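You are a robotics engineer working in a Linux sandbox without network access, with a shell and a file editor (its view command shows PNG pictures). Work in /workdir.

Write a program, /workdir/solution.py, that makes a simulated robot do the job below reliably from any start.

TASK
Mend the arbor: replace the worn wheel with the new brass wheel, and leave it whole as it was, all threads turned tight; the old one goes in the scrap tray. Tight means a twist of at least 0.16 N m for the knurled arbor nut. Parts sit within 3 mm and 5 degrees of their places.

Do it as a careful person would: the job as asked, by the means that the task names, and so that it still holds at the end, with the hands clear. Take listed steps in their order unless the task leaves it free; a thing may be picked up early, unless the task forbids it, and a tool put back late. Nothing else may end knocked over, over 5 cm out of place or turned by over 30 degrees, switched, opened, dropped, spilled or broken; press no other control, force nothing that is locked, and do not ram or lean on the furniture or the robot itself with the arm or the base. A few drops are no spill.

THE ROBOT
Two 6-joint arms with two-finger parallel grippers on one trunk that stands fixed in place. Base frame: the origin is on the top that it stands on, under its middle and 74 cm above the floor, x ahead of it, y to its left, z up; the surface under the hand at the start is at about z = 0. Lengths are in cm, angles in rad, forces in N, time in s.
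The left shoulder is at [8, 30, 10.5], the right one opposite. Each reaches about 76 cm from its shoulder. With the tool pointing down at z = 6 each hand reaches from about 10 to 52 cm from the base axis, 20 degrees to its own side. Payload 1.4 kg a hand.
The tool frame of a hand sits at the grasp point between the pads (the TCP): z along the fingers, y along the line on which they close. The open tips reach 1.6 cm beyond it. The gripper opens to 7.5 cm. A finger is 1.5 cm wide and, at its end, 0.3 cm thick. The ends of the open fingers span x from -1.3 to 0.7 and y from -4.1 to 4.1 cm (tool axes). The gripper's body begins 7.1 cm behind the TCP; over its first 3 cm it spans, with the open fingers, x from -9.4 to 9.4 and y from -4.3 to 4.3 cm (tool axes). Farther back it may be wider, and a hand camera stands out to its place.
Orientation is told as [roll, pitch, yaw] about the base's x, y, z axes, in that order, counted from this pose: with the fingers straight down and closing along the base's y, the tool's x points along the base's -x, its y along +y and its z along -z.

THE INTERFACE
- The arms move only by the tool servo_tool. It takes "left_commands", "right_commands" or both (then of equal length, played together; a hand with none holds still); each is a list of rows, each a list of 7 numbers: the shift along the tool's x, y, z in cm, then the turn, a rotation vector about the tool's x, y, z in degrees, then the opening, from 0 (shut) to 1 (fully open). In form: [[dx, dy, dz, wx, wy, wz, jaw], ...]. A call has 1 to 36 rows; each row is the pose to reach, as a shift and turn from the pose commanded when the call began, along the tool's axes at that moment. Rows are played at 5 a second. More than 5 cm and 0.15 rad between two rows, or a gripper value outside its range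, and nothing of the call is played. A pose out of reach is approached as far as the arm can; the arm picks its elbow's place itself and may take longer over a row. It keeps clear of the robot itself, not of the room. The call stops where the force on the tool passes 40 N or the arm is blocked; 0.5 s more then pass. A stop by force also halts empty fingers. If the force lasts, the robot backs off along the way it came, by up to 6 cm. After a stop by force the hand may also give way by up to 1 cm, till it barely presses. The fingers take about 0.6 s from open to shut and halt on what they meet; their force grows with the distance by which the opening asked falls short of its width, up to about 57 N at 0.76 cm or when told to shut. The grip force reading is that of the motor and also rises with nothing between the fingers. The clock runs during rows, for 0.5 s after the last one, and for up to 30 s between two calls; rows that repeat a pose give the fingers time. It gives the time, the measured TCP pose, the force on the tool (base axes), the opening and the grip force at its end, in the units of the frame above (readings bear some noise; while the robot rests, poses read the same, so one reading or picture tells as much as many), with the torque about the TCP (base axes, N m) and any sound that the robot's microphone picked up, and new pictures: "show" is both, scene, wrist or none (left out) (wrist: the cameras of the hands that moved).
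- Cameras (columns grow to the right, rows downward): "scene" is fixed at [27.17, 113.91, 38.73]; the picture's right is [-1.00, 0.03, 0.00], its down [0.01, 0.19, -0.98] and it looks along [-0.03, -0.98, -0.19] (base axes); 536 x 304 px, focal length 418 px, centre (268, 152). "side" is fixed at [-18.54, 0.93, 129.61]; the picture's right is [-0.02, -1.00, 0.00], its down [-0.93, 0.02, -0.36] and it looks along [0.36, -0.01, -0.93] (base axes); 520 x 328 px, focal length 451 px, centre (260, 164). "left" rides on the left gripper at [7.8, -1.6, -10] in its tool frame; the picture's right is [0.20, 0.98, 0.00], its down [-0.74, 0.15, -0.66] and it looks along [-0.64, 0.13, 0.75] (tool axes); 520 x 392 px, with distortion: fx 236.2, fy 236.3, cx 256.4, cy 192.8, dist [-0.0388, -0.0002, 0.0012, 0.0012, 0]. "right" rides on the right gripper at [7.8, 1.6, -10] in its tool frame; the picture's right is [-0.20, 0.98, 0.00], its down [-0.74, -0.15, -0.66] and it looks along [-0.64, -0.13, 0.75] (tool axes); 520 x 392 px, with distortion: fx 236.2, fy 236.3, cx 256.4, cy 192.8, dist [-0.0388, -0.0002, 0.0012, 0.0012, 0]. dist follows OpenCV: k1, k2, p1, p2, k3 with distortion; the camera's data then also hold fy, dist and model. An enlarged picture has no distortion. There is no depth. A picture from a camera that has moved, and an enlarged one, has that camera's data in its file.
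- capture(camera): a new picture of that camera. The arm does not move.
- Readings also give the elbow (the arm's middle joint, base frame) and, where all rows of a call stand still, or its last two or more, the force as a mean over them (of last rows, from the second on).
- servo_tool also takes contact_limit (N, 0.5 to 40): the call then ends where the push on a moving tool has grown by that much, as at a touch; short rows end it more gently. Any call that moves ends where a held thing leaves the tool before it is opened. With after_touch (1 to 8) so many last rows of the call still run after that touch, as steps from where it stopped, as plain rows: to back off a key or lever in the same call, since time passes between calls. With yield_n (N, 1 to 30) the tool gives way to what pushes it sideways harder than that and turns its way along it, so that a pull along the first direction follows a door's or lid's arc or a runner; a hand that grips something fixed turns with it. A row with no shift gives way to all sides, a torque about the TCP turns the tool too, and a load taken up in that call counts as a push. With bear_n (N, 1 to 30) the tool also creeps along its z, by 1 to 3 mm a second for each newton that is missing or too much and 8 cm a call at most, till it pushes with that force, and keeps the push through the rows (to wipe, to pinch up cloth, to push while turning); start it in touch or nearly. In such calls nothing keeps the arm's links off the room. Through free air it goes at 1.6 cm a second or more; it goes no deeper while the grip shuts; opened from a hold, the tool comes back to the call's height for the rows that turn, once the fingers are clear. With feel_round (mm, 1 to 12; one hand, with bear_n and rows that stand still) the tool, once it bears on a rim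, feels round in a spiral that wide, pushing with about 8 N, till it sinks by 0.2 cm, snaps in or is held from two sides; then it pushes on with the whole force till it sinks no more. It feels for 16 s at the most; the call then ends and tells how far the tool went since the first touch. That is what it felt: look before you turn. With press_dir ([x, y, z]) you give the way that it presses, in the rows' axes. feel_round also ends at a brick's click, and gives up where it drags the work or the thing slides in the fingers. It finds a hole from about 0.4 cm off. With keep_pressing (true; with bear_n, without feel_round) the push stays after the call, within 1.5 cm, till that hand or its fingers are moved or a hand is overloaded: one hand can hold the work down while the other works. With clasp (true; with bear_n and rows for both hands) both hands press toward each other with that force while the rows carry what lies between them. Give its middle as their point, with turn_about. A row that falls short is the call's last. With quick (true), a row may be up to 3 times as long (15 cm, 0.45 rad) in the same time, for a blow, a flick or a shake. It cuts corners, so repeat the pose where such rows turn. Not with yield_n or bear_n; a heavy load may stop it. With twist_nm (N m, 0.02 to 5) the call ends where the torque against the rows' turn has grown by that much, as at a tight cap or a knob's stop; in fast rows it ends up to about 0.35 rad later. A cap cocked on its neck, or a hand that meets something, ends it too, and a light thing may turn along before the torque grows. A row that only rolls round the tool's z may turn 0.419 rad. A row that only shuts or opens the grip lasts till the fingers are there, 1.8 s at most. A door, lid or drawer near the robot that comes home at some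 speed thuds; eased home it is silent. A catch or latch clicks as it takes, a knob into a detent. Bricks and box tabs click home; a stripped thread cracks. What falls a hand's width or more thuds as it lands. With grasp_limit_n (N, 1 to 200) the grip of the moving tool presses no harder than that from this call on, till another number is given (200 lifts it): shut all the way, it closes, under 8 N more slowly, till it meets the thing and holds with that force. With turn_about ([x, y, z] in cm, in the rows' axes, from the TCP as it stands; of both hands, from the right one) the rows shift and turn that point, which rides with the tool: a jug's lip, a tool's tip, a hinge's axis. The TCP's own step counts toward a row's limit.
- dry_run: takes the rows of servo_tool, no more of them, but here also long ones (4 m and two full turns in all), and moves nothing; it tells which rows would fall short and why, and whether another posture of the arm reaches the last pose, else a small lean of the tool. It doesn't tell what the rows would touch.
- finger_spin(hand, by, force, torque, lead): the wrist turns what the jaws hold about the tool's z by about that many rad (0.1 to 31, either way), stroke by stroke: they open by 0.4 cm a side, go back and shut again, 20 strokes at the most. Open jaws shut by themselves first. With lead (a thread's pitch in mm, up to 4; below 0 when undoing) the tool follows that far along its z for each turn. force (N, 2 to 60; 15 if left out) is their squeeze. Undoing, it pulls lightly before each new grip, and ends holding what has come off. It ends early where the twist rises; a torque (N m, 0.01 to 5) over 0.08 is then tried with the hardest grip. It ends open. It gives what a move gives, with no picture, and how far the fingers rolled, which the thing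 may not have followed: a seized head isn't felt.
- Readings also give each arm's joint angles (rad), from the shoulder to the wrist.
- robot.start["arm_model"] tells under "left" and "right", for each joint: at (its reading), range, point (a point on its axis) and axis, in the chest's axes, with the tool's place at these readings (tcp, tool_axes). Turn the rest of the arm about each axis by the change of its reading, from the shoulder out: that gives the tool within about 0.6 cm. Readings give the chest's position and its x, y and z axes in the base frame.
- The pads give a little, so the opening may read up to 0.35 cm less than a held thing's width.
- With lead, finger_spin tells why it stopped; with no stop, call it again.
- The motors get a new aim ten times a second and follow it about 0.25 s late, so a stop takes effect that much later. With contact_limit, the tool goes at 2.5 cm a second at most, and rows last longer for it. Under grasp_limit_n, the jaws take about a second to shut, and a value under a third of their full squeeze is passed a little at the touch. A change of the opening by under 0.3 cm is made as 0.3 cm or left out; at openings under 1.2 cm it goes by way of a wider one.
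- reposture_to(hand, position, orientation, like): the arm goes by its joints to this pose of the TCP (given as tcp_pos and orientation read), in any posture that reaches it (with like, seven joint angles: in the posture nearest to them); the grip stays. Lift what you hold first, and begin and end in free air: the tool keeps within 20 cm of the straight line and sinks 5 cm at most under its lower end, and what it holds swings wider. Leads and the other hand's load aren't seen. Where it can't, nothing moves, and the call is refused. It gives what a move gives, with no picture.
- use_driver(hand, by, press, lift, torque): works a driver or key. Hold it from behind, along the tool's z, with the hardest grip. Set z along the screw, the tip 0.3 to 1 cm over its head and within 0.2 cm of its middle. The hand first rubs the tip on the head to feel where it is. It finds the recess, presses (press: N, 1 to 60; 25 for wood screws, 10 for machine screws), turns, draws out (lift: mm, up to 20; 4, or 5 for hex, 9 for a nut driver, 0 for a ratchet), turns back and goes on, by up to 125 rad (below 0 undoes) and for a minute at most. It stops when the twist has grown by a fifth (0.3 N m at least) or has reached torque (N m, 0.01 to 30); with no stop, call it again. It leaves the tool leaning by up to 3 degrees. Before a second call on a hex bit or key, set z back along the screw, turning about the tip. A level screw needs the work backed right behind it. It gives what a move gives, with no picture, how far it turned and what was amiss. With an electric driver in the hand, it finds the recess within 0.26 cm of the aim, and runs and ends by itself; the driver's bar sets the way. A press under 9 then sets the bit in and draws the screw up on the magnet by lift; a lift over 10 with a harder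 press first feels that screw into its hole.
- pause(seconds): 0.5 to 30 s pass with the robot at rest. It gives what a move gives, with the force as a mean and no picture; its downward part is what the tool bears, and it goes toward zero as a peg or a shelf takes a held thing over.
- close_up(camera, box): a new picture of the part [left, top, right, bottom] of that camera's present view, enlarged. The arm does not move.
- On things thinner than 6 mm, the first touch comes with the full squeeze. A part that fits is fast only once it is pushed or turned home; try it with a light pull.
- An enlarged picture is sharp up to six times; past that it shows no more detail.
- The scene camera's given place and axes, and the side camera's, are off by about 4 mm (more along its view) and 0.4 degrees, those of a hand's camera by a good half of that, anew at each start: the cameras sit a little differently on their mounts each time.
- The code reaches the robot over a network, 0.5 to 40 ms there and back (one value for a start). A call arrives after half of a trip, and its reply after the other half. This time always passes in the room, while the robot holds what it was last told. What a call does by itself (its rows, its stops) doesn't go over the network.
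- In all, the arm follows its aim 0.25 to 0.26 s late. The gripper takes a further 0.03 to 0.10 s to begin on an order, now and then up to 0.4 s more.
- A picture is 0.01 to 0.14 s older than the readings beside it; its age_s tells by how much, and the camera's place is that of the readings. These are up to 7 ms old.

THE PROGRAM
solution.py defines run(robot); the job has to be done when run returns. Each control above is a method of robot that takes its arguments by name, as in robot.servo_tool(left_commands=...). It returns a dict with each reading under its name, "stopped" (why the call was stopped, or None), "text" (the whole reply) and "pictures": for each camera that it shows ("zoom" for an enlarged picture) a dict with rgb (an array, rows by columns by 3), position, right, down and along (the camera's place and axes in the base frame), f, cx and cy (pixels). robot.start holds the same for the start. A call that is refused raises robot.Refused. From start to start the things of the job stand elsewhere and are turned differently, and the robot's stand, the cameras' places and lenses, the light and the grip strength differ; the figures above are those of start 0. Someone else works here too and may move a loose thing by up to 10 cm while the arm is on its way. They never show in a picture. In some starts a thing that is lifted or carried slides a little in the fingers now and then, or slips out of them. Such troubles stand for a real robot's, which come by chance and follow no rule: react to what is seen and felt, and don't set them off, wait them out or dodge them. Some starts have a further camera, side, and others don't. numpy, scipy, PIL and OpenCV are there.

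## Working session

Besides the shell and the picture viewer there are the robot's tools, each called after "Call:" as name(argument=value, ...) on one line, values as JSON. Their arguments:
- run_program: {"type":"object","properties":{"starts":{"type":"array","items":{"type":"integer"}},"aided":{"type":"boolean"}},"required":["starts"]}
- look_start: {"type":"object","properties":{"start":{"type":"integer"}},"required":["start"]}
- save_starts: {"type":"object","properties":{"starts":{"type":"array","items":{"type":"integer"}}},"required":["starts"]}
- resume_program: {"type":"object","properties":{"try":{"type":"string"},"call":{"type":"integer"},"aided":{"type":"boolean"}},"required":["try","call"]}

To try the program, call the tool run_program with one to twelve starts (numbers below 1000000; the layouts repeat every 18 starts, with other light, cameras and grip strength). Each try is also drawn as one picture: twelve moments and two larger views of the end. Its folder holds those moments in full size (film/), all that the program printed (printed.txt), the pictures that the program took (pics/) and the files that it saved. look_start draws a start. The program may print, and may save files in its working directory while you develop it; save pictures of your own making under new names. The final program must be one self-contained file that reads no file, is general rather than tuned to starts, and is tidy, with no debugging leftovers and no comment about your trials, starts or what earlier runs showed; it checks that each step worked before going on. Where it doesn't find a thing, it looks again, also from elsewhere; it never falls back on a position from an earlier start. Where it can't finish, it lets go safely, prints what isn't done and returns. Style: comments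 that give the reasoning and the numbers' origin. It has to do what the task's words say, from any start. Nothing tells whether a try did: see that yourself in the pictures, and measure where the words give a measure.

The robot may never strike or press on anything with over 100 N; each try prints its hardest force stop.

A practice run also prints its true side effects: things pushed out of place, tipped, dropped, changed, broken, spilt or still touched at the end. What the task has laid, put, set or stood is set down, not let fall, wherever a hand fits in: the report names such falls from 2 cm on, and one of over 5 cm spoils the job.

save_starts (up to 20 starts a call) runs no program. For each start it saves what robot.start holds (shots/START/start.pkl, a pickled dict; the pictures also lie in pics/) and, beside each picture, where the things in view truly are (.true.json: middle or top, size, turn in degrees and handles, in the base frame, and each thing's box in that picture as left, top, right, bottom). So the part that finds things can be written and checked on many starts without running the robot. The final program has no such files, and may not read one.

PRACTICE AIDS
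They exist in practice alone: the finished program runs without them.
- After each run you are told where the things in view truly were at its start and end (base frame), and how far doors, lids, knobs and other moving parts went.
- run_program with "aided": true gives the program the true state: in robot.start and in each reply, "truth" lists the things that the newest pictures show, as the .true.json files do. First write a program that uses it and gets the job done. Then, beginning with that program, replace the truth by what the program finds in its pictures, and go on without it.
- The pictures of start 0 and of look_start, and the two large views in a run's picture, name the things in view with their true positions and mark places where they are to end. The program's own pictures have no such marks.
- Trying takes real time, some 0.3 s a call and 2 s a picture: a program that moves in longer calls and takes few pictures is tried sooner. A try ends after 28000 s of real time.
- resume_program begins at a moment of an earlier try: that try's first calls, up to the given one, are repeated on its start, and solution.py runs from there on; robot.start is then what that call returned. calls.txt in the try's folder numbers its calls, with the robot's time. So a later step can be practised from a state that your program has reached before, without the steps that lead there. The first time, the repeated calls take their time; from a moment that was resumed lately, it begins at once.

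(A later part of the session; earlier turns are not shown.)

```bash
cd /workdir && cat src/d_scene.py
```

```text
# ---------------------------------------------------------------- knowing the bench

PITCH = 12  # upright fingers could not lift a part clear of the shaft: the wrist's range ends there
MOST_PITCH = 35  # beyond it, either way, the camera or the fingers' carriages would meet the table
TRAVEL = 17.5  # height of the grip between places; what it holds clears the nut by 1.5 cm
CLEARANCE = 1.9  # the fingers open this much wider than a part; a wheel leaves no more
TRUNK_RADIUS, FOOT_RADIUS = 5, 8  # the robot keeps the hand this far from the axes of its trunk and its arm
AHEAD = (260, 130), 1.5  # middle and zoom of the view that holds the fingertips and what is under them
SLACK = np.array([3.5, 1.5, 2, 2, 3, 2]) * 1e-3  # backlash in each joint, which the motors' readings miss

# A way for the hand down to a place; path holds the joint angles at a few heights.
Way = namedtuple("Way", "cost place spin pitch path")


class Bench:
    """What the hand camera has found out, and the ways of the hand between the things."""

    def __init__(self, arm):
        self.arm, start = arm, arm.robot.start
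        shot = start["pictures"]["left"]
        tool = Rotation.from_euler("xyz", start["left_orientation"]).as_matrix() @ DOWN
        self.mount = (tool.T @ np.subtract(shot["position"], start["left_tcp_pos"]),
                      tool.T @ np.array([shot["right"], shot["down"], shot["along"]]).T)
        self.foot = arm.chain.points[0] * [1, 1, 0]
        self.wood = self.arbor = self.arbor_axes = None
        self.views = self.first_views = []  # pictures that tell where the table is bare
        self.bare = self.walls = None  # maps of that, and of the tray's walls
        self.best_spot = None  # for laying down a large part
        self.places = {}  # where each loose part was last seen or laid, by name
        self.brass_was = None  # where the brass wheel was seen at first
        self.troubles = []  # joint angles at which something went wrong

    def camera(self, q, chain=None, mount=None):
        tcp, tool = (chain or self.arm.chain).pose(q)
        place, axes = mount or self.mount
        return tcp + tool @ place, tool @ axes

    def prepare(self, picture):
        picture.eye, picture.axes = self.camera(picture.q)
        if self.wood is not None:
            picture.sort_colours(self.wood)
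        return picture

    def look(self, middle=(260, 196), zoom=1):
        size = np.array(self.arm.robot.start["pictures"]["left"]["rgb"].shape[1::-1])
        half = size / zoom / 2
        middle = np.clip(middle, half, size - half)
        reply = self.arm.robot.close_up(camera="left", box=[int(v) for v in (*(middle - half), *(middle + half))])
        return self.prepare(Picture(reply["pictures"]["zoom"], self.arm.q))

    def look_at(self, point, radius):
        """A picture enlarged so as to show `radius` cm round a point."""
        shot = self.arm.robot.start["pictures"]["left"]
        eye, axes = self.camera(self.arm.q)
        seen = (point - eye) @ axes
        return self.look([shot["cx"], shot["cy"]] + shot["f"] * seen[:2] / seen[2],
                         np.clip(shot["cy"] / shot["f"] * seen[2] / radius, 1, 6))

    def way_up(self):
        """The joint angles at the travel height over the hand, with less spin where the wrist's range ends."""
        arm = self.arm
        above = np.r_[arm.grip_point()[:2], TRAVEL]
        choices = (arm.chain.reach_leaning(above, *arm.attitude() * [share, 1]) for share in (1, 0.9, 0.7, 0))
        return next((q for q in choices if q is not None), arm.q)

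    def retreat(self):
        """Raise a low hand that may be caught: the arbor's wheels overhang, and next to its own
        trunk or arm the robot allows only moves that lead away."""
        arm = self.arm
        for middle, radius in ((self.arbor, DISC.radius), (np.zeros(3), TRUNK_RADIUS), (self.foot, FOOT_RADIUS)):
            tcp, tool = arm.chain.pose(arm.q)
            away = min((tcp + hand_points(arm.width) @ tool.T - middle) * [1, 1, 0], key=length)
            if length(away) < radius + 1.5:
                with contextlib.suppress(Mishap):  # if that way is blocked, the way up may yet be free
                    arm.line(arm.chain.solve(tcp + 2.5 * away / length(away) + 0.5 * UP, tool, arm.q))
        arm.line(self.way_up(), step=1.5)

    def fly(self, place, spin=0, pitch=PITCH, height=TRAVEL):
        """Rise to the travel height, then swing over a place."""
        arm = self.arm
        if arm.grip_point()[2] < TRAVEL - 1:
            arm.line(self.way_up(), step=1.5)
        goal = arm.chain.reach_leaning(np.r_[place[:2], height], spin, pitch)
        if goal is None or arm.grip_point()[2] < TRAVEL - 2:
            raise Mishap("a place is out of the arm's reach")
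        arm.play([goal + DRAG * np.clip((goal - arm.q) / 0.01, -1, 1)] * 3)

    def survey(self, shift=0):
        """Look over the table within reach from well above the arbor; `shift` degrees give other viewpoints."""
        # Each stop is a distance and a bearing from the arm's foot, and a spin: to see by the foot, look sideways.
        stops = [(30, 0, 0), (28, 25, 0), (20, 30, 80), (20, 0, 0), (20, -15, -90), (20, -25, 0), (20, -50, 0),
                 (20, -75, 90), (20, -85, 0), (34, -85, 0), (42, -72, 0), (34, -60, 0), (31, -40, 0), (29, -20, 0)]
        views = []
        for radius, bearing, spin in stops:
            self.fly(self.foot + radius * turn(np.radians(bearing + shift) * UP)[:, 0], spin, height=21)
            views.append(self.look())
        if self.wood is None:  # the top of each picture looks straight down, mostly on bare table
            self.wood = [np.median([p.red[:60] for p in views]), np.median([p.blue[:60] for p in views])]
        self.map_table(views)

    def map_table(self, views):
        """Note where the table is bare. The tray's floor counts too, but not its 3 mm walls.

        Wooden boards have the table's hue, but are a good third brighter where no shade falls on them.
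        """
        self.views = [self.prepare(picture) for picture in views]
        wood, pale, red = (np.array([view.covers(colour) for view in views]) for colour in ("wood", "pale", "red"))
        table = (wood & pale).sum(0) < 0.4 * wood.sum(0)
        self.walls = red.any(0) & ~table & (room_in(table) > -0.6)
        self.bare = table | red.any(0) & ~self.walls

    def others(self, part):
        """The other loose parts, with their places."""
        return [(other, self.places[other.name]) for other in PARTS if other is not part and other.name in self.places]

    def room_for(self, part, place=None):
        """A map of how far each point of the table is from all things but this part at this place."""
        bare = self.bare
        if place is not None:
            bare = bare | (length((TABLE - place)[..., :2]) < part.radius + 0.7) & ~self.walls
        for other, at in self.others(part):
            bare = bare & (length(TABLE - at) > other.radius)
        return room_in(bare)

    def find_arbor(self):
        """Find the purple disc that stands over a green foot; the leaflet's pictures don't fit that."""
        for shift in (0, -10):
            self.survey(shift)
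            self.first_views = self.first_views or self.views
            score = sum(ring_shares(p, "purple", 2.0, 11.5) * ring_shares(p, "green", 3.5, 0.6)
                        * (1 - ring_shares(p, "purple", 4.5, 11.5)) for p in self.views)
            if any(self.calibrate(place) for place in peaks(score, 0.3)[:2]):
                for sighting in peaks(resemblance(self.views, BRASS), 0.5)[:1]:
                    self.places[BRASS.name] = self.brass_was = sighting
                self.best_spot = self.way_to_bare_spot(DISC, PITCH).place
                return
        raise GiveUp("the arbor was not found")

    def calibrate(self, place):
        """Fit the errors of joints, stand and camera mount to views of the arbor from all round.

        From then on, positions count from the true table top and the arbor stands upright.
        """
        arm, views, outward = self.arm, [], (place - self.foot) / length(place - self.foot)
        for back, spin, pitch in [(7, 0, 12), (1, 45, 10), (1, 90, 10), (1, 0, 22),
                                  (1, -45, 10), (1, -90, 10), (3, 0, 6), (0, 0, 12)]:
            self.fly(place - back * outward, spin, pitch, height=18)
            views.append(self.look(*AHEAD))
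        middles = []
        for picture in views:
            blobs, count = ndimage.label(picture.masks["purple"])
            if not count:
                return False
            blob = np.argwhere(blobs == 1 + np.argmax(np.bincount(blobs.ravel())[1:]))
            middles.append(cv2.minEnclosingCircle(blob[:, ::-1].astype(np.float32))[0])

        # Unknowns: five joint zeros, the stand's tilt and height, the camera's shift and turn, the
        # arbor's x, y and turn, and last each view's backlash. The first joint's zero only turns
        # the whole picture of the world, so it need not be known.
        def model(x):
            return (arm.nominal.corrected(np.r_[0, x[:5]], x[5:7], x[7]),
                    (self.mount[0] + x[8:11], turn(x[11:14]) @ self.mount[1]), np.r_[x[14:16], 0], turn(x[16] * UP))

        def from_arbor(x):
            chain, mount, arbor, axes = model(x)
            slacks = x[17:].reshape(-1, 6) if len(x) > 17 else np.zeros(len(views))
            cameras = [self.camera(picture.q + slack, chain, mount) for picture, slack in zip(views, slacks)]
            return [(axes.T @ (eye - arbor), axes.T @ turned) for eye, turned in cameras], mount

        def cameras(x):
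            each, mount = from_arbor(x)
            return [camera for one in each for camera in (one, one, one, mount, mount)]

        def rough_misfit(x):
            seen = [p.pixels((DISC.seat + DISC.height / 2) * UP, camera) for p, camera in zip(views, from_arbor(x)[0])]
            return np.r_[np.subtract(seen, middles).ravel() / 2, (x - guess) / doubt]

        guess = np.r_[np.zeros(14), place[:2], 0]
        doubt = np.r_[0.02, 0.02, 0.04, 0.04, 0.06, 0.015, 0.015, 0.7, [0.3] * 3, [0.004] * 3, 5, 5, 3]
        x = least_squares(rough_misfit, guess, x_scale=doubt).x
        corners = np.vstack([PLATE * [share, share, 1] for share in (0.7, 0.8, 0.9)])
        each = from_arbor(x)[0]
        x[16] = max(np.radians(range(-90, 90, 3)), key=lambda angle: sum(
            sample(p.masks["green"], p.pixels(corners @ turn(angle * UP).T, camera), 0).sum()
            for p, camera in zip(views, each)))
        # The survey's pictures were taken with the first joint turned, which shows the stand's tilt.
        views += [p for p in self.views if p.shows("purple", place + ring(2, DISC.seat + DISC.height)).mean() > 0.5]
        outlines = [Outline(p, body, p.masks[colour]) for p in views for body, colour in (
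            (DISC.bodies[0] + DISC.seat * UP, "purple"), (PLATE, "green"), (NUT.bodies[0] + NUT.seat * UP, "yellow"),
            (fingertip(arm.width, 1), "finger"), (fingertip(arm.width, -1), "finger"))]
        x = fit_outlines(outlines, cameras, guess, doubt, (16, 8), x)[0]
        zeros = np.zeros(6 * len(views))
        x, shares = fit_outlines(outlines, cameras, np.r_[guess, zeros], np.r_[doubt, np.tile(SLACK, len(views))],
                                 (8, 4, 2), np.r_[x, zeros])
        LOG('cal', np.degrees(x[:7]), x[7:11], x[14:17], shares.reshape(-1, 5).mean(0), len(views), shares.reshape(-1, 5)[8:, :3].mean(1), (x[17:].reshape(-1, 6).std(0) * 1e3).round(1))
        if shares.reshape(-1, 5)[:, :3].mean(0).min() < 0.3:  # about 0.6 of each is in plain view
            return False
        arm.chain, self.mount, self.arbor, self.arbor_axes = model(x)
        self.map_table(self.views + views[:len(middles)])
        return True

    def look_at_arbor(self):
        """A picture in which the arbor's foot has taken the backlash out of the camera's place."""
        picture = self.look(*AHEAD)

        def cameras(slack):
            eye, axes = self.camera(picture.q + slack)
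            return [(self.arbor_axes.T @ (eye - self.arbor), self.arbor_axes.T @ axes)]

        slack = fit_outlines([Outline(picture, PLATE, picture.masks["green"])], cameras, np.zeros(6), SLACK, (5, 2))[0]
        picture.eye, picture.axes = self.camera(picture.q + slack)
        return picture

    def seen_clear(self, points):
        """For each point, whether some picture saw bare table through it."""
        return np.max([picture.shows("wood", points) for picture in self.views], 0) > 0.5

    def crowding(self, q, part, room):
        """A cost for the hand, open for this part, being near things; infinite where it would strike one."""
        tcp, tool = self.arm.chain.pose(q)
        points = tcp + hand_points(2 * part.radius + CLEARANCE) @ tool.T
        z = points[:, 2]

        def gap(place, radius, height):
            return np.maximum(length(points[:, :2] - place[:2]) - radius, z - height).min()

        to_block = (np.abs((points - self.arbor) @ self.arbor_axes) - BLOCK).max(1).min()
        to_arbor = min(to_block, gap(self.arbor, DISC.radius, SHAFT_TOP))
        to_robot = min(gap([0, 0], TRUNK_RADIUS, 9), gap([0, 0], 2.5, 60), gap(self.foot, FOOT_RADIUS, 10))
        # Where no picture saw past them, small things may stand 8 cm tall. Above that there are only
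        # the leaflets, which lean away from the robot by a third of their height.
        beside, behind = on_map(room, points), on_map(room, points - np.outer(z, [1 / 3, 0, 0]))
        clear = self.seen_clear(points + ring(1, 0, 4)[:, None]).all(0)
        to_loose = np.select([clear, z > 8.5], [beside + z / 2, np.maximum(beside, behind)], beside).min()
        if to_arbor < 0.3 or np.min(beside + z / 3, where=z > 5, initial=0) < -2.5:
            return np.inf
        return 4 * max(0, 2 - to_arbor) ** 2 + 4 * max(0, 2.5 - to_robot) + 8 * max(0, 1 - to_loose)

    def approaches(self, part, place, pitches, spins):
        """The ways down to a part at this place, best first."""
        chain, ways, point, room = self.arm.chain, [], place + part.hold * UP, self.room_for(part, place)
        for spin, pitch in itertools.product(spins, pitches):
            # The command runs up to 1.2 cm below the hand, so the robot has to allow that, too.
            near, low, beyond = (chain.reach(point + above * UP, spin, pitch) for above in (4, 0, -1.2))
            if near is None or low is None or beyond is None:
                continue
            high = chain.reach_leaning(np.r_[point[:2], TRAVEL], spin, pitch)
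            if high is not None:
                path = [high, (high + near) / 2, near, low]
                cost = sum(self.crowding(q, part, room) for q in path) + abs(spin) / 90 + abs(pitch - PITCH) / 3
                cost += 20 * sum(np.abs(low - q).max() < 0.35 for q in self.troubles)
                ways.append(Way(cost, place, spin, pitch, path + [beyond]))
        return sorted((way for way in ways if way.cost < np.inf), key=lambda way: way.cost)

    def best_of(self, ways):
        """The cheapest of these ways that the robot allows, or None."""
        up, ways = self.way_up(), sorted(ways, key=lambda way: way.cost)
        way = next((way for way in ways if self.arm.allows([up] + way.path)), None)
        LOG('  attitude', way and (way.place, way.spin, way.pitch, round(way.cost, 1), 'rank', [w is way for w in ways].index(True)), len(ways))
        return way

    def tilts(self, part, axis, way):
        """By how many degrees a part's axis leans ahead and aside, as seen by the hand on this way."""
        ahead, aside, up = axis @ turn((self.arm.chain.bearing(way.place) + np.radians(way.spin)) * UP)
        # Only the nut has a right side up. The hand can tip a part farther backward than forward.
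        period = 360 if part is NUT else 180
        tilt = (np.degrees(np.arctan2(ahead, up)) + period / 2 + 20) % period - period / 2 - 20
        return tilt, np.degrees(np.arcsin(aside))

    def way_to_take(self, part, place, axis):
        """The best way to a part, or None. A tilted one is pinched across its level diameter, so
        that a change of pitch can right it."""
        ways = []
        for way in self.approaches(part, place, (-30, 0, PITCH, 18, 26, 34, 42), range(-105, 106, 15)):
            ahead, aside = self.tilts(part, axis, way)
            level = way.pitch + ahead
            if abs(aside) < 18 and way.cost < 100:
                regrip = 0 if PITCH <= level <= 18 else 4 + max(0, level - MOST_PITCH, -level)
                ways.append(way._replace(cost=way.cost + abs(aside) / 2 + regrip))
        return self.best_of(ways)

    def way_to_bare_spot(self, part, pitch):
        """The way to a spot with room for a part and the fingers.

        Handiest are roomy spots near the arbor but not beyond it, away from the trunk, and well within
        reach. Small parts leave the best one to the large ones.
        """
        spots, room = TABLE[::6, ::6], self.room_for(part)[::6, ::6] - part.radius
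        from_foot, from_arbor, from_trunk = length(spots - self.foot), length(spots - self.arbor), length(spots)
        drawbacks = [from_arbor / 3, 2 * (3.5 - room), (spots[..., 0] - self.arbor[0] + 5) / 4,
                     (20 - from_trunk) / 2, (np.abs(from_foot - 31) - 6) / 2]
        if part.radius < DISC.radius:
            drawbacks.append(2 * (DISC.radius + part.radius + 3 - length(spots - self.best_spot)))
        bother = np.clip(drawbacks, 0, None).sum(0)
        usable = (room > 1.6) & (from_foot > 16) & (from_foot < 45) & (from_arbor > 10) & (from_trunk > 13)
        ranked = sorted(np.argwhere(usable & self.seen_clear(spots)), key=lambda cell: bother[tuple(cell)])
        way = self.best_of([way._replace(cost=way.cost + bother[row, column]) for row, column in ranked[:60:2]
                            for way in self.approaches(part, spots[row, column], [pitch], range(-90, 91, 30))[:1]])
        if way is None:
            raise Mishap("there is no bare spot for the " + part.name)
        return way

    def find_tray(self):
        """The middle of the tray, from the pictures at hand or else from new ones."""
        for shift in (None, 0, -10):
            if shift is not None:
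                self.survey(shift)
            middle = tray_in(self.views)
            if middle is not None:
                return middle
        raise GiveUp("the scrap tray was not found")

    def is_other(self, part, place):
        """Whether what lies at a place is a similar part, or a thing that was there from the first.

        Nothing can be taken for the disc, nor a small part for a wheel, so those may lie on each other.
        """
        similar = [(other, at) for other, at in self.others(part)
                   if part is not DISC and other is not DISC and other.radius > part.radius - 1]
        if any(length(place - at) < max(1.8, other.radius - 0.3) for other, at in similar):
            return True
        if self.brass_was is None and part is BRASS:
            return False
        if self.brass_was is not None and length(place - self.brass_was) < BRASS.radius + 1:
            return False
        coloured, ground = (sum(view.shows(colour, place + ring(0.3, part.hold)).mean() for view in self.first_views)
                            for colour in (part.pattern[0][1], "ground"))
        return coloured + 0.5 > 2 * ground

    def unclaimed(self, places, part):
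        """Those of these places that are within the arm's reach and not taken by something else."""
        return [place for place in places if length(place - self.foot) < 58 and not self.is_other(part, place)]

    def changes(self, part):
        """A map of where the latest survey shows something unknown, and the first one, from the same stops, ground."""
        before, now = (np.array([self.prepare(picture).shows("ground", TABLE + UP) for picture in views]) > 0.5
                       for views in (self.first_views, self.views))
        for other, at in self.others(part):
            now |= length(TABLE - at) < other.radius
        return ndimage.gaussian_filter((before & ~now).sum(0) / (2 + before.sum(0)), 0.6 / CELL)

    def likeliest(self, part, score, least):
        """Up to three peaks of a score that are worth a close look. Parts fall near the arbor, if they do."""
        score = score * (room_in(self.bare) > -part.radius - 1.5)
        doubt = length(TABLE - self.arbor) / 80 - score
        LOG('  sightings', part.name, least, sorted(self.unclaimed(peaks(score, least), part), key=lambda place: on_map(doubt, [place]))[:5])
        return sorted(self.unclaimed(peaks(score, least), part), key=lambda place: on_map(doubt, [place]))[:3]

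    def candidates(self, part):
        """Places where a loose part may lie: the last known one, then those that new looks show.

        What resembled it while it still was on the arbor is something else. A part on edge
        resembles nothing, but shows as a change.
        """
        if part.name in self.places:
            yield self.places[part.name]
        decoys = 0 if part is BRASS else ndimage.maximum_filter(resemblance(self.first_views, part), int(2 / CELL))
        for shift in (0, -10):
            self.survey(shift)
            yield from self.likeliest(part, resemblance(self.views, part) - decoys, 0.4)
            if not shift:
                yield from self.likeliest(part, self.changes(part), 0.3)

    def measure(self, part, place, before=None):
        """Enlarge a place: the part's Lie there, or None.

        While its colour stays there, the Lie from a moment `before` stands against a poorer view.
        """
        picture = self.look_at(place + part.height * UP, 6.5)
        SAVE('table', picture, part, self, place)
        LOG('  measure', part.name, place, TRUTH(part))
        middles = [rough + part.height / 2 * UP for rough in sightings(picture, part)
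                   if length((rough - place)[:2]) < 2.5]
        near = TABLE[length((TABLE - place)[..., :2]) < part.radius + 2] + (place[2] + part.hold) * UP
        coloured = near[np.max([picture.shows(colour, near) for _, colour in part.pattern], 0) > 0.5]
        if len(coloured) * CELL ** 2 > part.radius * part.height:  # half of what it shows edge on
            middles.append(coloured.mean(0))
        lies = filter(None, (fit_lying(picture, part, middle) for middle in middles))
        lie = next((lie for lie in lies if not self.is_other(part, lie.place)), None)
        if before and any(length((middle - place)[:2]) < 1.5 for middle in middles):
            if not lie or length(lie.axis - before.axis) > 0.3 and lie.merit < before.merit:
                return before
        return lie

    def locate(self, part, place, before):
        """Measure a part at a place, or as far round it as someone may have pushed it; else None."""
        lie = self.measure(part, place, before)
        if lie:
            return lie
        around = self.unclaimed(sightings(self.look(), part), part)
        return next(filter(None, (self.measure(part, rough) for rough in around if length(rough - place) < 13)), None)
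```

```bash
cd /workdir && cat src/e_job.py
```

```text
# ---------------------------------------------------------------- the job

FIRM = 45  # grip with which a part does not swivel when it meets the shaft
TIGHT = 0.46  # N m as read; up to 0.15 of that is the arm's friction, which leaves twice the 0.16 asked


class Mender:
    """The steps of the job. Each may be begun again after a mishap, since it first looks what is done."""

    def __init__(self, robot):
        self.arm = Arm(robot)
        self.bench = Bench(self.arm)
        self.pitch = PITCH  # the pitch at which what is in the hand lies level
        self.tight_height = None  # of the nut as it was found
        self.upset = False  # whether a mishap has left the hand in an unknown state

    def holds(self, part):
        """The pads give, so the opening reads up to 0.35 cm under the part's width; over it, more is caught."""
        return self.arm.opening == 0 and -0.5 < self.arm.width - 2 * part.radius < 0.03

    def check_hold(self, part):
        if not self.holds(part):
            raise Mishap("the %s slipped from the fingers" % part.name)

    def grip(self, part, force=FIRM):
        self.arm.close(force)
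        if not self.holds(part):
            raise Mishap("the fingers closed to %.1f cm, not on the %s" % (self.arm.width, part.name))

    def over_shaft(self, z, spin=0):
        return self.arm.chain.reach(self.bench.arbor + z * UP, spin, self.pitch)

    def height_on_shaft(self, part):
        """Look from above: the height of the part's underside, or None if it is not on the shaft."""
        bench = self.bench
        bench.fly(bench.arbor)
        self.arm.open(FULL_OPENING)
        picture = bench.look_at_arbor()
        SAVE('shaft', picture, part, bench)
        under = [other for other in PARTS if other.seat < part.seat]
        if any(likeness(picture, other, bench.arbor + other.seat * UP) > 0.65 for other in under):
            return None  # it would hide at least half of what lies under it
        heights = np.arange(part.seat, SHAFT_TOP, 0.3)
        likenesses = [likeness(picture, part, bench.arbor + z * UP) for z in heights]
        fits = [fit_part(picture, part, bench.arbor + z * UP, np.eye(3), [0.03, 0.03, 0.5, 0.003, 0.003], 0.2)
                for z, like in zip(heights, likenesses) if like > max(0.45, max(likenesses) - 0.15)]
        LOG('  shaft', part.name, np.array(likenesses)[:6], [(round(f[0][2], 2), f[2]) for f in fits], TRUTH(part))
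        # The shaft's own edges make a fair outline too, so a place above the seat must fit clearly better.
        return max(fits, key=lambda fit: fit[2].mean() - 0.1 * (fit[0][2] > part.seat + 0.3))[0][2] if fits else None

    # ------------------------------------------------------------ the nut

    def stroke_limit(self):
        """How far the hand can swing each way round the nut, in degrees."""
        top = NUT.seat + THREAD_LENGTH + NUT.hold + 0.1
        for limit in range(85, 20, -5):
            ends = [self.over_shaft(top, spin) for spin in (-limit, 0, limit)]
            if all(q is not None for q in ends) and self.arm.allows(ends):
                return limit
        raise GiveUp("the hand cannot turn at the nut")

    def swing(self, z, spin, **options):
        """Turn the hand about the shaft. The fingers are off the wrist's axis, so the whole arm moves."""
        now = self.arm.attitude()[0]
        spins = np.linspace(now, spin, int(abs(spin - now) / 7.5) + 2)[1:]
        self.arm.glide([self.over_shaft(z, each) for each in spins], **options)

    def straddle_nut(self, z, spin):
        self.arm.open(2 * NUT.radius + 1.6)
        self.arm.line(self.over_shaft(z))
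        self.swing(z, spin)

    def undo_nut(self, height):
        """Unscrew stroke by stroke, till the nut follows a light pull. It ends in the fingers."""
        self.pitch = PITCH
        arm, limit = self.arm, self.stroke_limit()
        lead, free = THREAD_PITCH * 2 * limit / 360, NUT.seat + THREAD_LENGTH + NUT.hold
        z = min(height + NUT.hold, free)
        self.straddle_nut(z, -limit)
        for stroke in range(int(THREAD_LENGTH / lead) + 6):
            arm.settle(self.over_shaft(z, -limit), within=0.25)
            self.grip(NUT, FIRM if stroke < 2 else 25)  # only breaking it loose takes a firm grip
            z = min(z + lead, free)
            if z == free:
                self.swing(z, 0)
                before = arm.grip_point()
                arm.creep(before + 0.9 * UP)  # some 8 N on a nut that is still on the thread
                LOG('  pull', round(arm.grip_point()[2] - before[2], 2), arm.force)
                if arm.grip_point()[2] - before[2] > 0.35:
                    return self.grip(NUT)
            self.swing(z, limit)
            LOG('  undo', stroke, arm.twist, arm.force, arm.width, TRUTH(NUT, self))
            arm.open(2 * NUT.radius + 1.6)
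            self.swing(z, -limit)
        raise Mishap("the nut did not come off")

    def run_nut_down(self, height):
        """Screw the nut on, from in the fingers or from above, till it takes the tightening twist."""
        arm, limit = self.arm, self.stroke_limit()
        lead, z = THREAD_PITCH * 2 * limit / 360, height + NUT.hold
        twists = [0]
        if self.holds(NUT):
            self.swing(arm.grip_point()[2] - 0.2, limit)  # backwards first, to find the thread's start
        else:
            self.straddle_nut(z, limit)
        for stroke in range(int(THREAD_LENGTH / lead) + 6):
            if not self.holds(NUT):
                arm.settle(self.over_shaft(z, limit), within=0.25)
            self.grip(NUT, 35)  # the pads slip at about 0.5 N m, which spares the thread
            z = max(z - lead, NUT.seat + NUT.hold)
            press = 0.25 if stroke < 3 else 0  # some 3 N help the thread to catch
            try:
                self.swing(arm.grip_point()[2] - lead - press, -limit, twist_nm=0.27)
                stiff = False
            except Mishap as e:
                LOG('  ', e)
                stiff = True
            LOG('  down', stroke, arm.twist, arm.force, arm.width, arm.attitude(), TRUTH(NUT, self))
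            arm.open(2 * NUT.radius + 1.6)
            if stiff:
                arm.forget_aim()
                twists.append(self.tighten(z))
                if twists[-1] >= TIGHT or min(twists[-2:]) >= 0.33:  # twice all that the pads hold will do
                    return
            self.swing(z, limit)
        raise Mishap("the nut did not come tight")

    def tighten(self, z):
        """Turn on in small steps till the twist reads TIGHT; the greatest twist that was felt."""
        arm, most = self.arm, 0
        self.swing(z, 20)
        arm.settle(self.over_shaft(z, 20))
        self.grip(NUT, 55)
        offset = arm.q - self.over_shaft(z, 20)
        for spin in np.arange(19, -20, -0.8):  # held back, the wrist gives 0.13 N m more at each step
            arm.play([self.over_shaft(z, spin) + offset])
            most = max(most, arm.twist)
            LOG('   tighten', round(spin, 1), arm.twist, arm.force, TRUTH(NUT))
            if most >= TIGHT:
                break
        arm.open(2 * NUT.radius + 1.6)
        return most

    # ------------------------------------------------------------ taking and laying

    def lift_off(self, part, height, pitch):
        """Take the top part off the shaft."""
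        arm = self.arm
        if part is NUT:
            self.undo_nut(height)
        else:
            self.pitch = pitch
            self.bench.fly(self.bench.arbor, 0, pitch)
            arm.open(2 * part.radius + CLEARANCE)
            arm.line(self.over_shaft(height + part.hold))
            arm.settle(self.over_shaft(height + part.hold))
            self.grip(part)
        self.slide_to(SHAFT_TOP + 0.7 + part.hold)
        LOG('  lifted', part.name, arm.width, TRUTH(part, self))
        self.check_hold(part)

    def slide_to(self, z):
        """Move the grip along the shaft to this height, in stages, so that a jam builds little force."""
        arm = self.arm
        start, (tcp, tool) = arm.grip_point()[2], arm.chain.pose(arm.q)
        for rise in np.linspace(0, z - start, int(abs(z - start) / 1.6) + 2)[1:]:
            arm.line(arm.chain.solve(tcp + rise * UP, tool, arm.q), step=0.3)
            LOG('    slide', arm.chain.pose(arm.q)[0] - tcp - rise * UP, arm.force)
            if abs(arm.grip_point()[2] - start - rise) > 1.0:
                raise Mishap("a part jammed on the shaft")

    def hand_pitch(self):
        """The pitch at which what is in the hand lies as level as it can."""
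        return np.clip(self.pitch, -MOST_PITCH, MOST_PITCH)

    def carry(self, part, place, spin):
        """Bring the held part over a place, high enough to see the place past it."""
        self.bench.fly(place, spin, self.hand_pitch())
        self.check_hold(part)
        self.arm.line(self.arm.chain.reach_leaning(place + 11 * UP, spin, self.hand_pitch()), step=1.5)
        self.check_hold(part)

    def lay_down(self, part):
        """Lay the held part on a bare spot, after a last look that it still is bare where the part does not hide it."""
        bench = self.bench
        _, spot, spin, _, _ = bench.way_to_bare_spot(part, self.hand_pitch())
        self.carry(part, spot, spin)
        picture = bench.look()
        room = spot + lathe(*[(radius, 0) for radius in np.linspace(0.5, part.radius + 1, 4)])
        rays = room - picture.eye
        hidden = length(np.cross(rays, self.arm.grip_point() - picture.eye)) < (part.radius + 0.7) * length(rays)
        LOG('  bare', picture.shows("wood", room).mean(), hidden.mean(), np.maximum(picture.shows("wood", room), hidden).mean())
        if np.maximum(picture.shows("wood", room), hidden).mean() < 0.85:
            bench.survey()
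            raise Mishap("the spot for the %s is no longer bare" % part.name)
        self.set_down(part, spot, spin, 1.6)
        bench.places[part.name] = spot

    def set_down(self, part, place, spin, release):
        """Lower the held part till it bears with a few newtons, open by `release` cm and rise."""
        arm, pitch = self.arm, self.hand_pitch()
        tilt = np.radians(self.pitch - pitch)
        hang = part.radius * abs(np.sin(tilt)) + part.hold * abs(np.cos(tilt))
        for above, step in ((4, 1.5), (1, 1), (-0.3, 0.25)):
            arm.line(arm.chain.reach_leaning(place + (hang + above) * UP, spin, pitch), step)
        LOG('  set', part.name, arm.grip_point() - place - hang * UP, arm.force, TRUTH(part, self))
        self.check_hold(part)
        if arm.grip_point()[2] > place[2] + hang + 1.5:
            raise Mishap("the %s met something on its way down" % part.name)
        arm.open(arm.width + release)
        arm.line(arm.chain.reach_leaning(arm.grip_point() + 4 * UP, spin, pitch))

    def look_close(self, part, place):
        """Hover over a place and follow the part till the hand is ready above it.

        Returns the way down to it, or None if it is not there. The first look is from above the
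        tallest small thing, in case something else stands there.
        """
        arm, bench, axis, lie = self.arm, self.bench, UP, None
        for _ in range(6):
            way = bench.way_to_take(part, place, axis)
            if way is None and lie is None:  # seen from beside, it may turn out to lie better
                beside = place + ring(3.5, 0)
                way = bench.way_to_take(part, beside[np.argmax(on_map(bench.room_for(part, place), beside))], axis)
            if way is None:
                return None
            bench.fly(way.place, way.spin, way.pitch)
            arm.open(2 * part.radius + CLEARANCE)
            for above in (9, 4):
                hover = (place if above == 4 else way.place) + (part.hold + above) * UP
                arm.line(arm.chain.reach_leaning(hover, way.spin, way.pitch), step=1.5)
                lie = bench.locate(part, place, lie)
                if lie is None:
                    return None
                place = lie.place
                if length(place - way.place) > 1.5 or length(lie.axis - axis) > 0.3:
                    break
            else:
                self.pitch = way.pitch + bench.tilts(part, lie.axis, way)[0]
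                return way._replace(place=place)
            axis = lie.axis
        return None

    def pick_up(self, part):
        """Find a loose part and take it."""
        arm = self.arm
        way = next(filter(None, (self.look_close(part, place) for place in self.bench.candidates(part))), None)
        if way is None:
            raise GiveUp("the %s was not found where the hand can take it" % part.name)
        self.bench.places.pop(part.name, None)
        point = way.place + part.hold * UP
        above, goal = (arm.chain.reach(point + rise * UP, way.spin, way.pitch) for rise in (2, 0))
        arm.line(above)
        arm.line(goal, step=0.35)
        if arm.grip_point()[2] > point[2] + 0.75:
            raise Mishap("the hand met something above the " + part.name)
        arm.settle(goal)
        self.grip(part)
        LOG('  gripped', arm.grip_point() - point, arm.force, arm.width, self.pitch)
        arm.line(above)
        self.check_hold(part)

    def take_level(self, part):
        """Have a loose part in the fingers at a pitch that suits the shaft, laying it down to grip anew."""
        for _ in range(5):
            if not self.holds(part):
                self.pick_up(part)
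            if PITCH <= self.pitch <= 18:
                return
            self.lay_down(part)
        raise Mishap("the %s could not be taken level" % part.name)

    # ------------------------------------------------------------ onto the shaft

    def see_held(self, part, height, doubt):
        """Measure the held part, whose underside is at this height to within `doubt`.

        Returns where the grip must go to put the bore on the tip, or None if the part lies askew.
        """
        arm, tip = self.arm, self.bench.arbor + SHAFT_TOP * UP
        picture = self.bench.look_at_arbor()
        axes, guess = turn(arm.chain.bearing(tip) * UP), np.r_[arm.grip_point()[:2], height]
        place, axis, shares = fit_part(picture, part, guess, axes, [0.3, 0.3, doubt, 0.03, 0.08], 1.0)
        LOG('   held', part.name, 'in hand', axes.T @ (place - guess), 'at', place - self.bench.arbor, np.degrees(axes.T @ axis)[:2], shares, TRUTH(part, rel=True))
        SAVE('held', picture, part, self.bench, guess, axes)
        return arm.grip_point() + tip - place if shares.mean() > 0.3 and axis[2] > np.cos(np.radians(6)) else None

    def thread_on(self, part):
        """Push the held part's bore onto the shaft's tip; the grip's height where it entered, or None.

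        The tip's chamfer catches the bore from 2 mm off. A part that lands on the tip all the same
        is measured there, where its height is certain; last, the places 2 mm round the aim are tried.
        """
        arm, hang, doubt = self.arm, part.hold, 0.15
        self.bench.fly(self.bench.arbor, 0, self.pitch)
        arm.line(self.over_shaft(SHAFT_TOP + hang + 0.7), step=0.4)
        for aside in [np.zeros(3)] * 3 + list(ring(0.2, 0, 5)):
            for _ in range(3):
                entry = self.see_held(part, arm.grip_point()[2] - hang, doubt)
                if entry is None:
                    return None
                if length((entry + aside - arm.grip_point())[:2]) < 0.25:
                    break
                arm.creep(entry + aside + 0.5 * UP)
            arm.creep(entry + aside + 0.15 * UP, settle=True)
            LOG('   near', arm.grip_point() - entry - aside, TRUTH(part, self, rel=True))
            arm.creep(entry + aside - 0.8 * UP)  # at most some 8 N on the tip
            depth = entry[2] - arm.grip_point()[2]
            LOG('  push', aside, round(depth, 2), arm.force, TRUTH(part, self, rel=True))
            if depth > (0.25 if part is NUT else 0.45):  # the nut stops on its thread, 0.4 cm down
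                return entry[2]
            arm.play([arm.q] * 2)
            entry = self.see_held(part, SHAFT_TOP, 0.005)
            if entry is not None:
                hang, doubt = entry[2] - SHAFT_TOP, 0.005
            arm.creep(arm.grip_point() + (max(depth, 0) + 0.6) * UP)
        return None

    def bring_to_shaft(self, part):
        """Fetch a loose part and start it on the shaft; the grip's height where it entered."""
        self.take_level(part)
        entry = self.thread_on(part)
        if entry is None:
            self.lay_down(part)
            raise Mishap("the %s would not go onto the shaft as it was held" % part.name)
        return entry

    # ------------------------------------------------------------ the steps

    def inspect(self, nut):
        """Find the arbor, and note how high its nut sits when tight."""
        if self.bench.arbor is None:
            self.bench.find_arbor()
        self.tight_height = self.height_on_shaft(nut)
        if self.tight_height is None:
            raise Mishap("the nut is not seen on the arbor")

    def is_loose(self, part):
        """Whether the part is known to be in the fingers or on the table."""
        return self.holds(part) or part.name in self.bench.places

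    def get(self, part, pitch=PITCH):
        """Have a part that is to leave the arbor in the fingers, fit to be laid flat, wherever it is by now."""
        if not self.holds(part):
            height = None if self.is_loose(part) else self.height_on_shaft(part)
            if height is None:
                self.pick_up(part)
            else:
                self.lift_off(part, height, pitch)
        if not PITCH <= self.pitch <= MOST_PITCH:
            self.take_level(part)

    def park(self, part):
        self.get(part)
        self.lay_down(part)

    def scrap(self, part):
        """Lay a part in the tray. A far tray takes more pitch, so it is gripped at that pitch."""
        bench = self.bench
        above = bench.find_tray() + (TRAY_FLOOR + part.hold + 4) * UP
        self.get(part, next((p for p in range(PITCH, 30, 3) if self.arm.chain.reach(above, 20, p) is not None), 30))
        tray = bench.find_tray()
        for _ in range(4):
            way = bench.best_of(bench.approaches(part, tray + TRAY_FLOOR * UP, [self.pitch], range(-60, 61, 15)))
            spin = way.spin if way else 0  # a tray too far for this pitch is reached by leaning outward
            self.carry(part, tray, spin)
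            expected, tray = tray, tray_in([bench.look()])
            if tray is None:
                bench.survey()
                tray = bench.find_tray()
                self.carry(part, tray, spin)
            if length(tray - expected) < 2:
                break
        else:
            raise Mishap("the tray is not where it was seen")
        self.set_down(part, tray + TRAY_FLOOR * UP, spin, 1.0)
        bench.places[part.name] = tray
        if not self.sees_in_tray(part):
            raise Mishap("the %s is not seen in the tray" % part.name)

    def sees_in_tray(self, part):
        """Whether the part lies about where it was laid, with the tray's red on all sides."""
        laid = self.bench.places[part.name]
        picture = self.bench.look_at(laid, 8)
        SAVE('tray', picture, part, self.bench)
        LOG('  in tray', laid, [(place, picture.shows("red", place + ring(part.radius + 0.9, part.height)).mean()) for place in sightings(picture, part)])
        return any(picture.shows("red", place + ring(part.radius + 0.9, part.height)).mean() > 0.5
                   for place in sightings(picture, part) if length(place - laid) < 3.5)

    def keep_scrapped(self, part):
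        """Look whether the part still is in the tray, from where the fingers do not hide it; if not, mend that."""
        bench = self.bench
        if part.name in bench.places:
            outward = bench.places[part.name] - bench.foot
            bench.fly(bench.foot + 0.8 * outward)
            if self.sees_in_tray(part):
                return
        self.take_level(part)
        self.scrap(part)

    def mount(self, part):
        """Slide a part down the shaft to its seat, and see that it sits there."""
        height = None if self.is_loose(part) else self.height_on_shaft(part)
        if height is not None:
            if height < part.seat + 0.3:
                return
            self.lift_off(part, height, PITCH)
        self.slide_to(self.bring_to_shaft(part) - SHAFT_TOP + part.seat - 0.2)
        self.arm.open(2 * part.radius + CLEARANCE)
        height = self.height_on_shaft(part)
        if height is None or height > part.seat + 0.3:
            raise Mishap("the %s is not on its seat" % part.name)

    def fasten(self, part):
        """Screw the nut on, and see that it is tight as far down as it was before."""
        height = None if self.is_loose(part) else self.height_on_shaft(part)
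        if height is None:
            self.bring_to_shaft(part)
            height = part.seat + THREAD_LENGTH
        self.run_nut_down(height)
        height = self.height_on_shaft(part)
        if height is None:
            raise Mishap("the nut is not on the shaft")
        if height > self.tight_height + 0.2:
            self.park(part)
            raise Mishap("the nut came tight too high up")

    def withdraw(self, part):
        """Lay down what is still held, and take the hand clear of the work."""
        if self.holds(part):
            self.lay_down(part)
        self.bench.fly(self.bench.foot + [25, 0, 0], height=20)

    def recover(self, part):
        """Get back to a known state. A part stays in the fingers if it is well held and off the shaft."""
        arm, arbor = self.arm, self.bench.arbor
        underside = arm.grip_point() - part.hold * UP
        on_shaft = arbor is not None and length((underside - arbor)[:2]) < 2 and underside[2] < SHAFT_TOP - 0.3
        if on_shaft or not self.holds(part):
            arm.open(2 * part.radius + CLEARANCE)
        self.bench.troubles.append(arm.q)
        if arbor is not None and not on_shaft and underside[2] < WORN.seat:
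            self.bench.retreat()
        arm.forget_aim()
        self.upset = False

    def attempt(self, step, part):
        """Do a step, beginning it again after each mishap."""
        for _ in range(10):
            try:
                if self.upset:
                    self.recover(part)
                return step(part)
            except (Mishap, self.arm.robot.Refused) as mishap:
                print("Mishap: %s" % mishap)
                self.upset = True
                LOG('MISHAP', part.name, mishap, self.arm.grip_point(), TRUTH(part))
                MISHAP()
        raise GiveUp("there were too many mishaps")


def run(robot):
    mender = Mender(robot)
    to_do = [("find", mender.inspect, NUT)]
    to_do += [("take off", mender.park, part) for part in (NUT, FLANGE, DISC, SPACER)]
    to_do += [("scrap", mender.scrap, WORN)]
    to_do += [("put on", mender.mount, part) for part in (BRASS, SPACER, DISC, FLANGE)]
    to_do += [("screw on and tighten", mender.fasten, NUT), ("check on", mender.keep_scrapped, WORN)]
    try:
        while to_do:
            _, step, part = to_do[0]
            LOG('==', to_do[0][0], part.name, DUMP(mender))
            mender.attempt(step, part)
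            del to_do[0]
        print("The arbor is mended and the worn wheel is in the scrap tray.")
    except GiveUp as reason:
        print("Stopped, as %s. Not done:" % reason, ", ".join(verb + " the " + each.name for verb, _, each in to_do))
    try:
        mender.attempt(mender.withdraw, part)
    except GiveUp:
        print("The hand could not be taken clear.")
```

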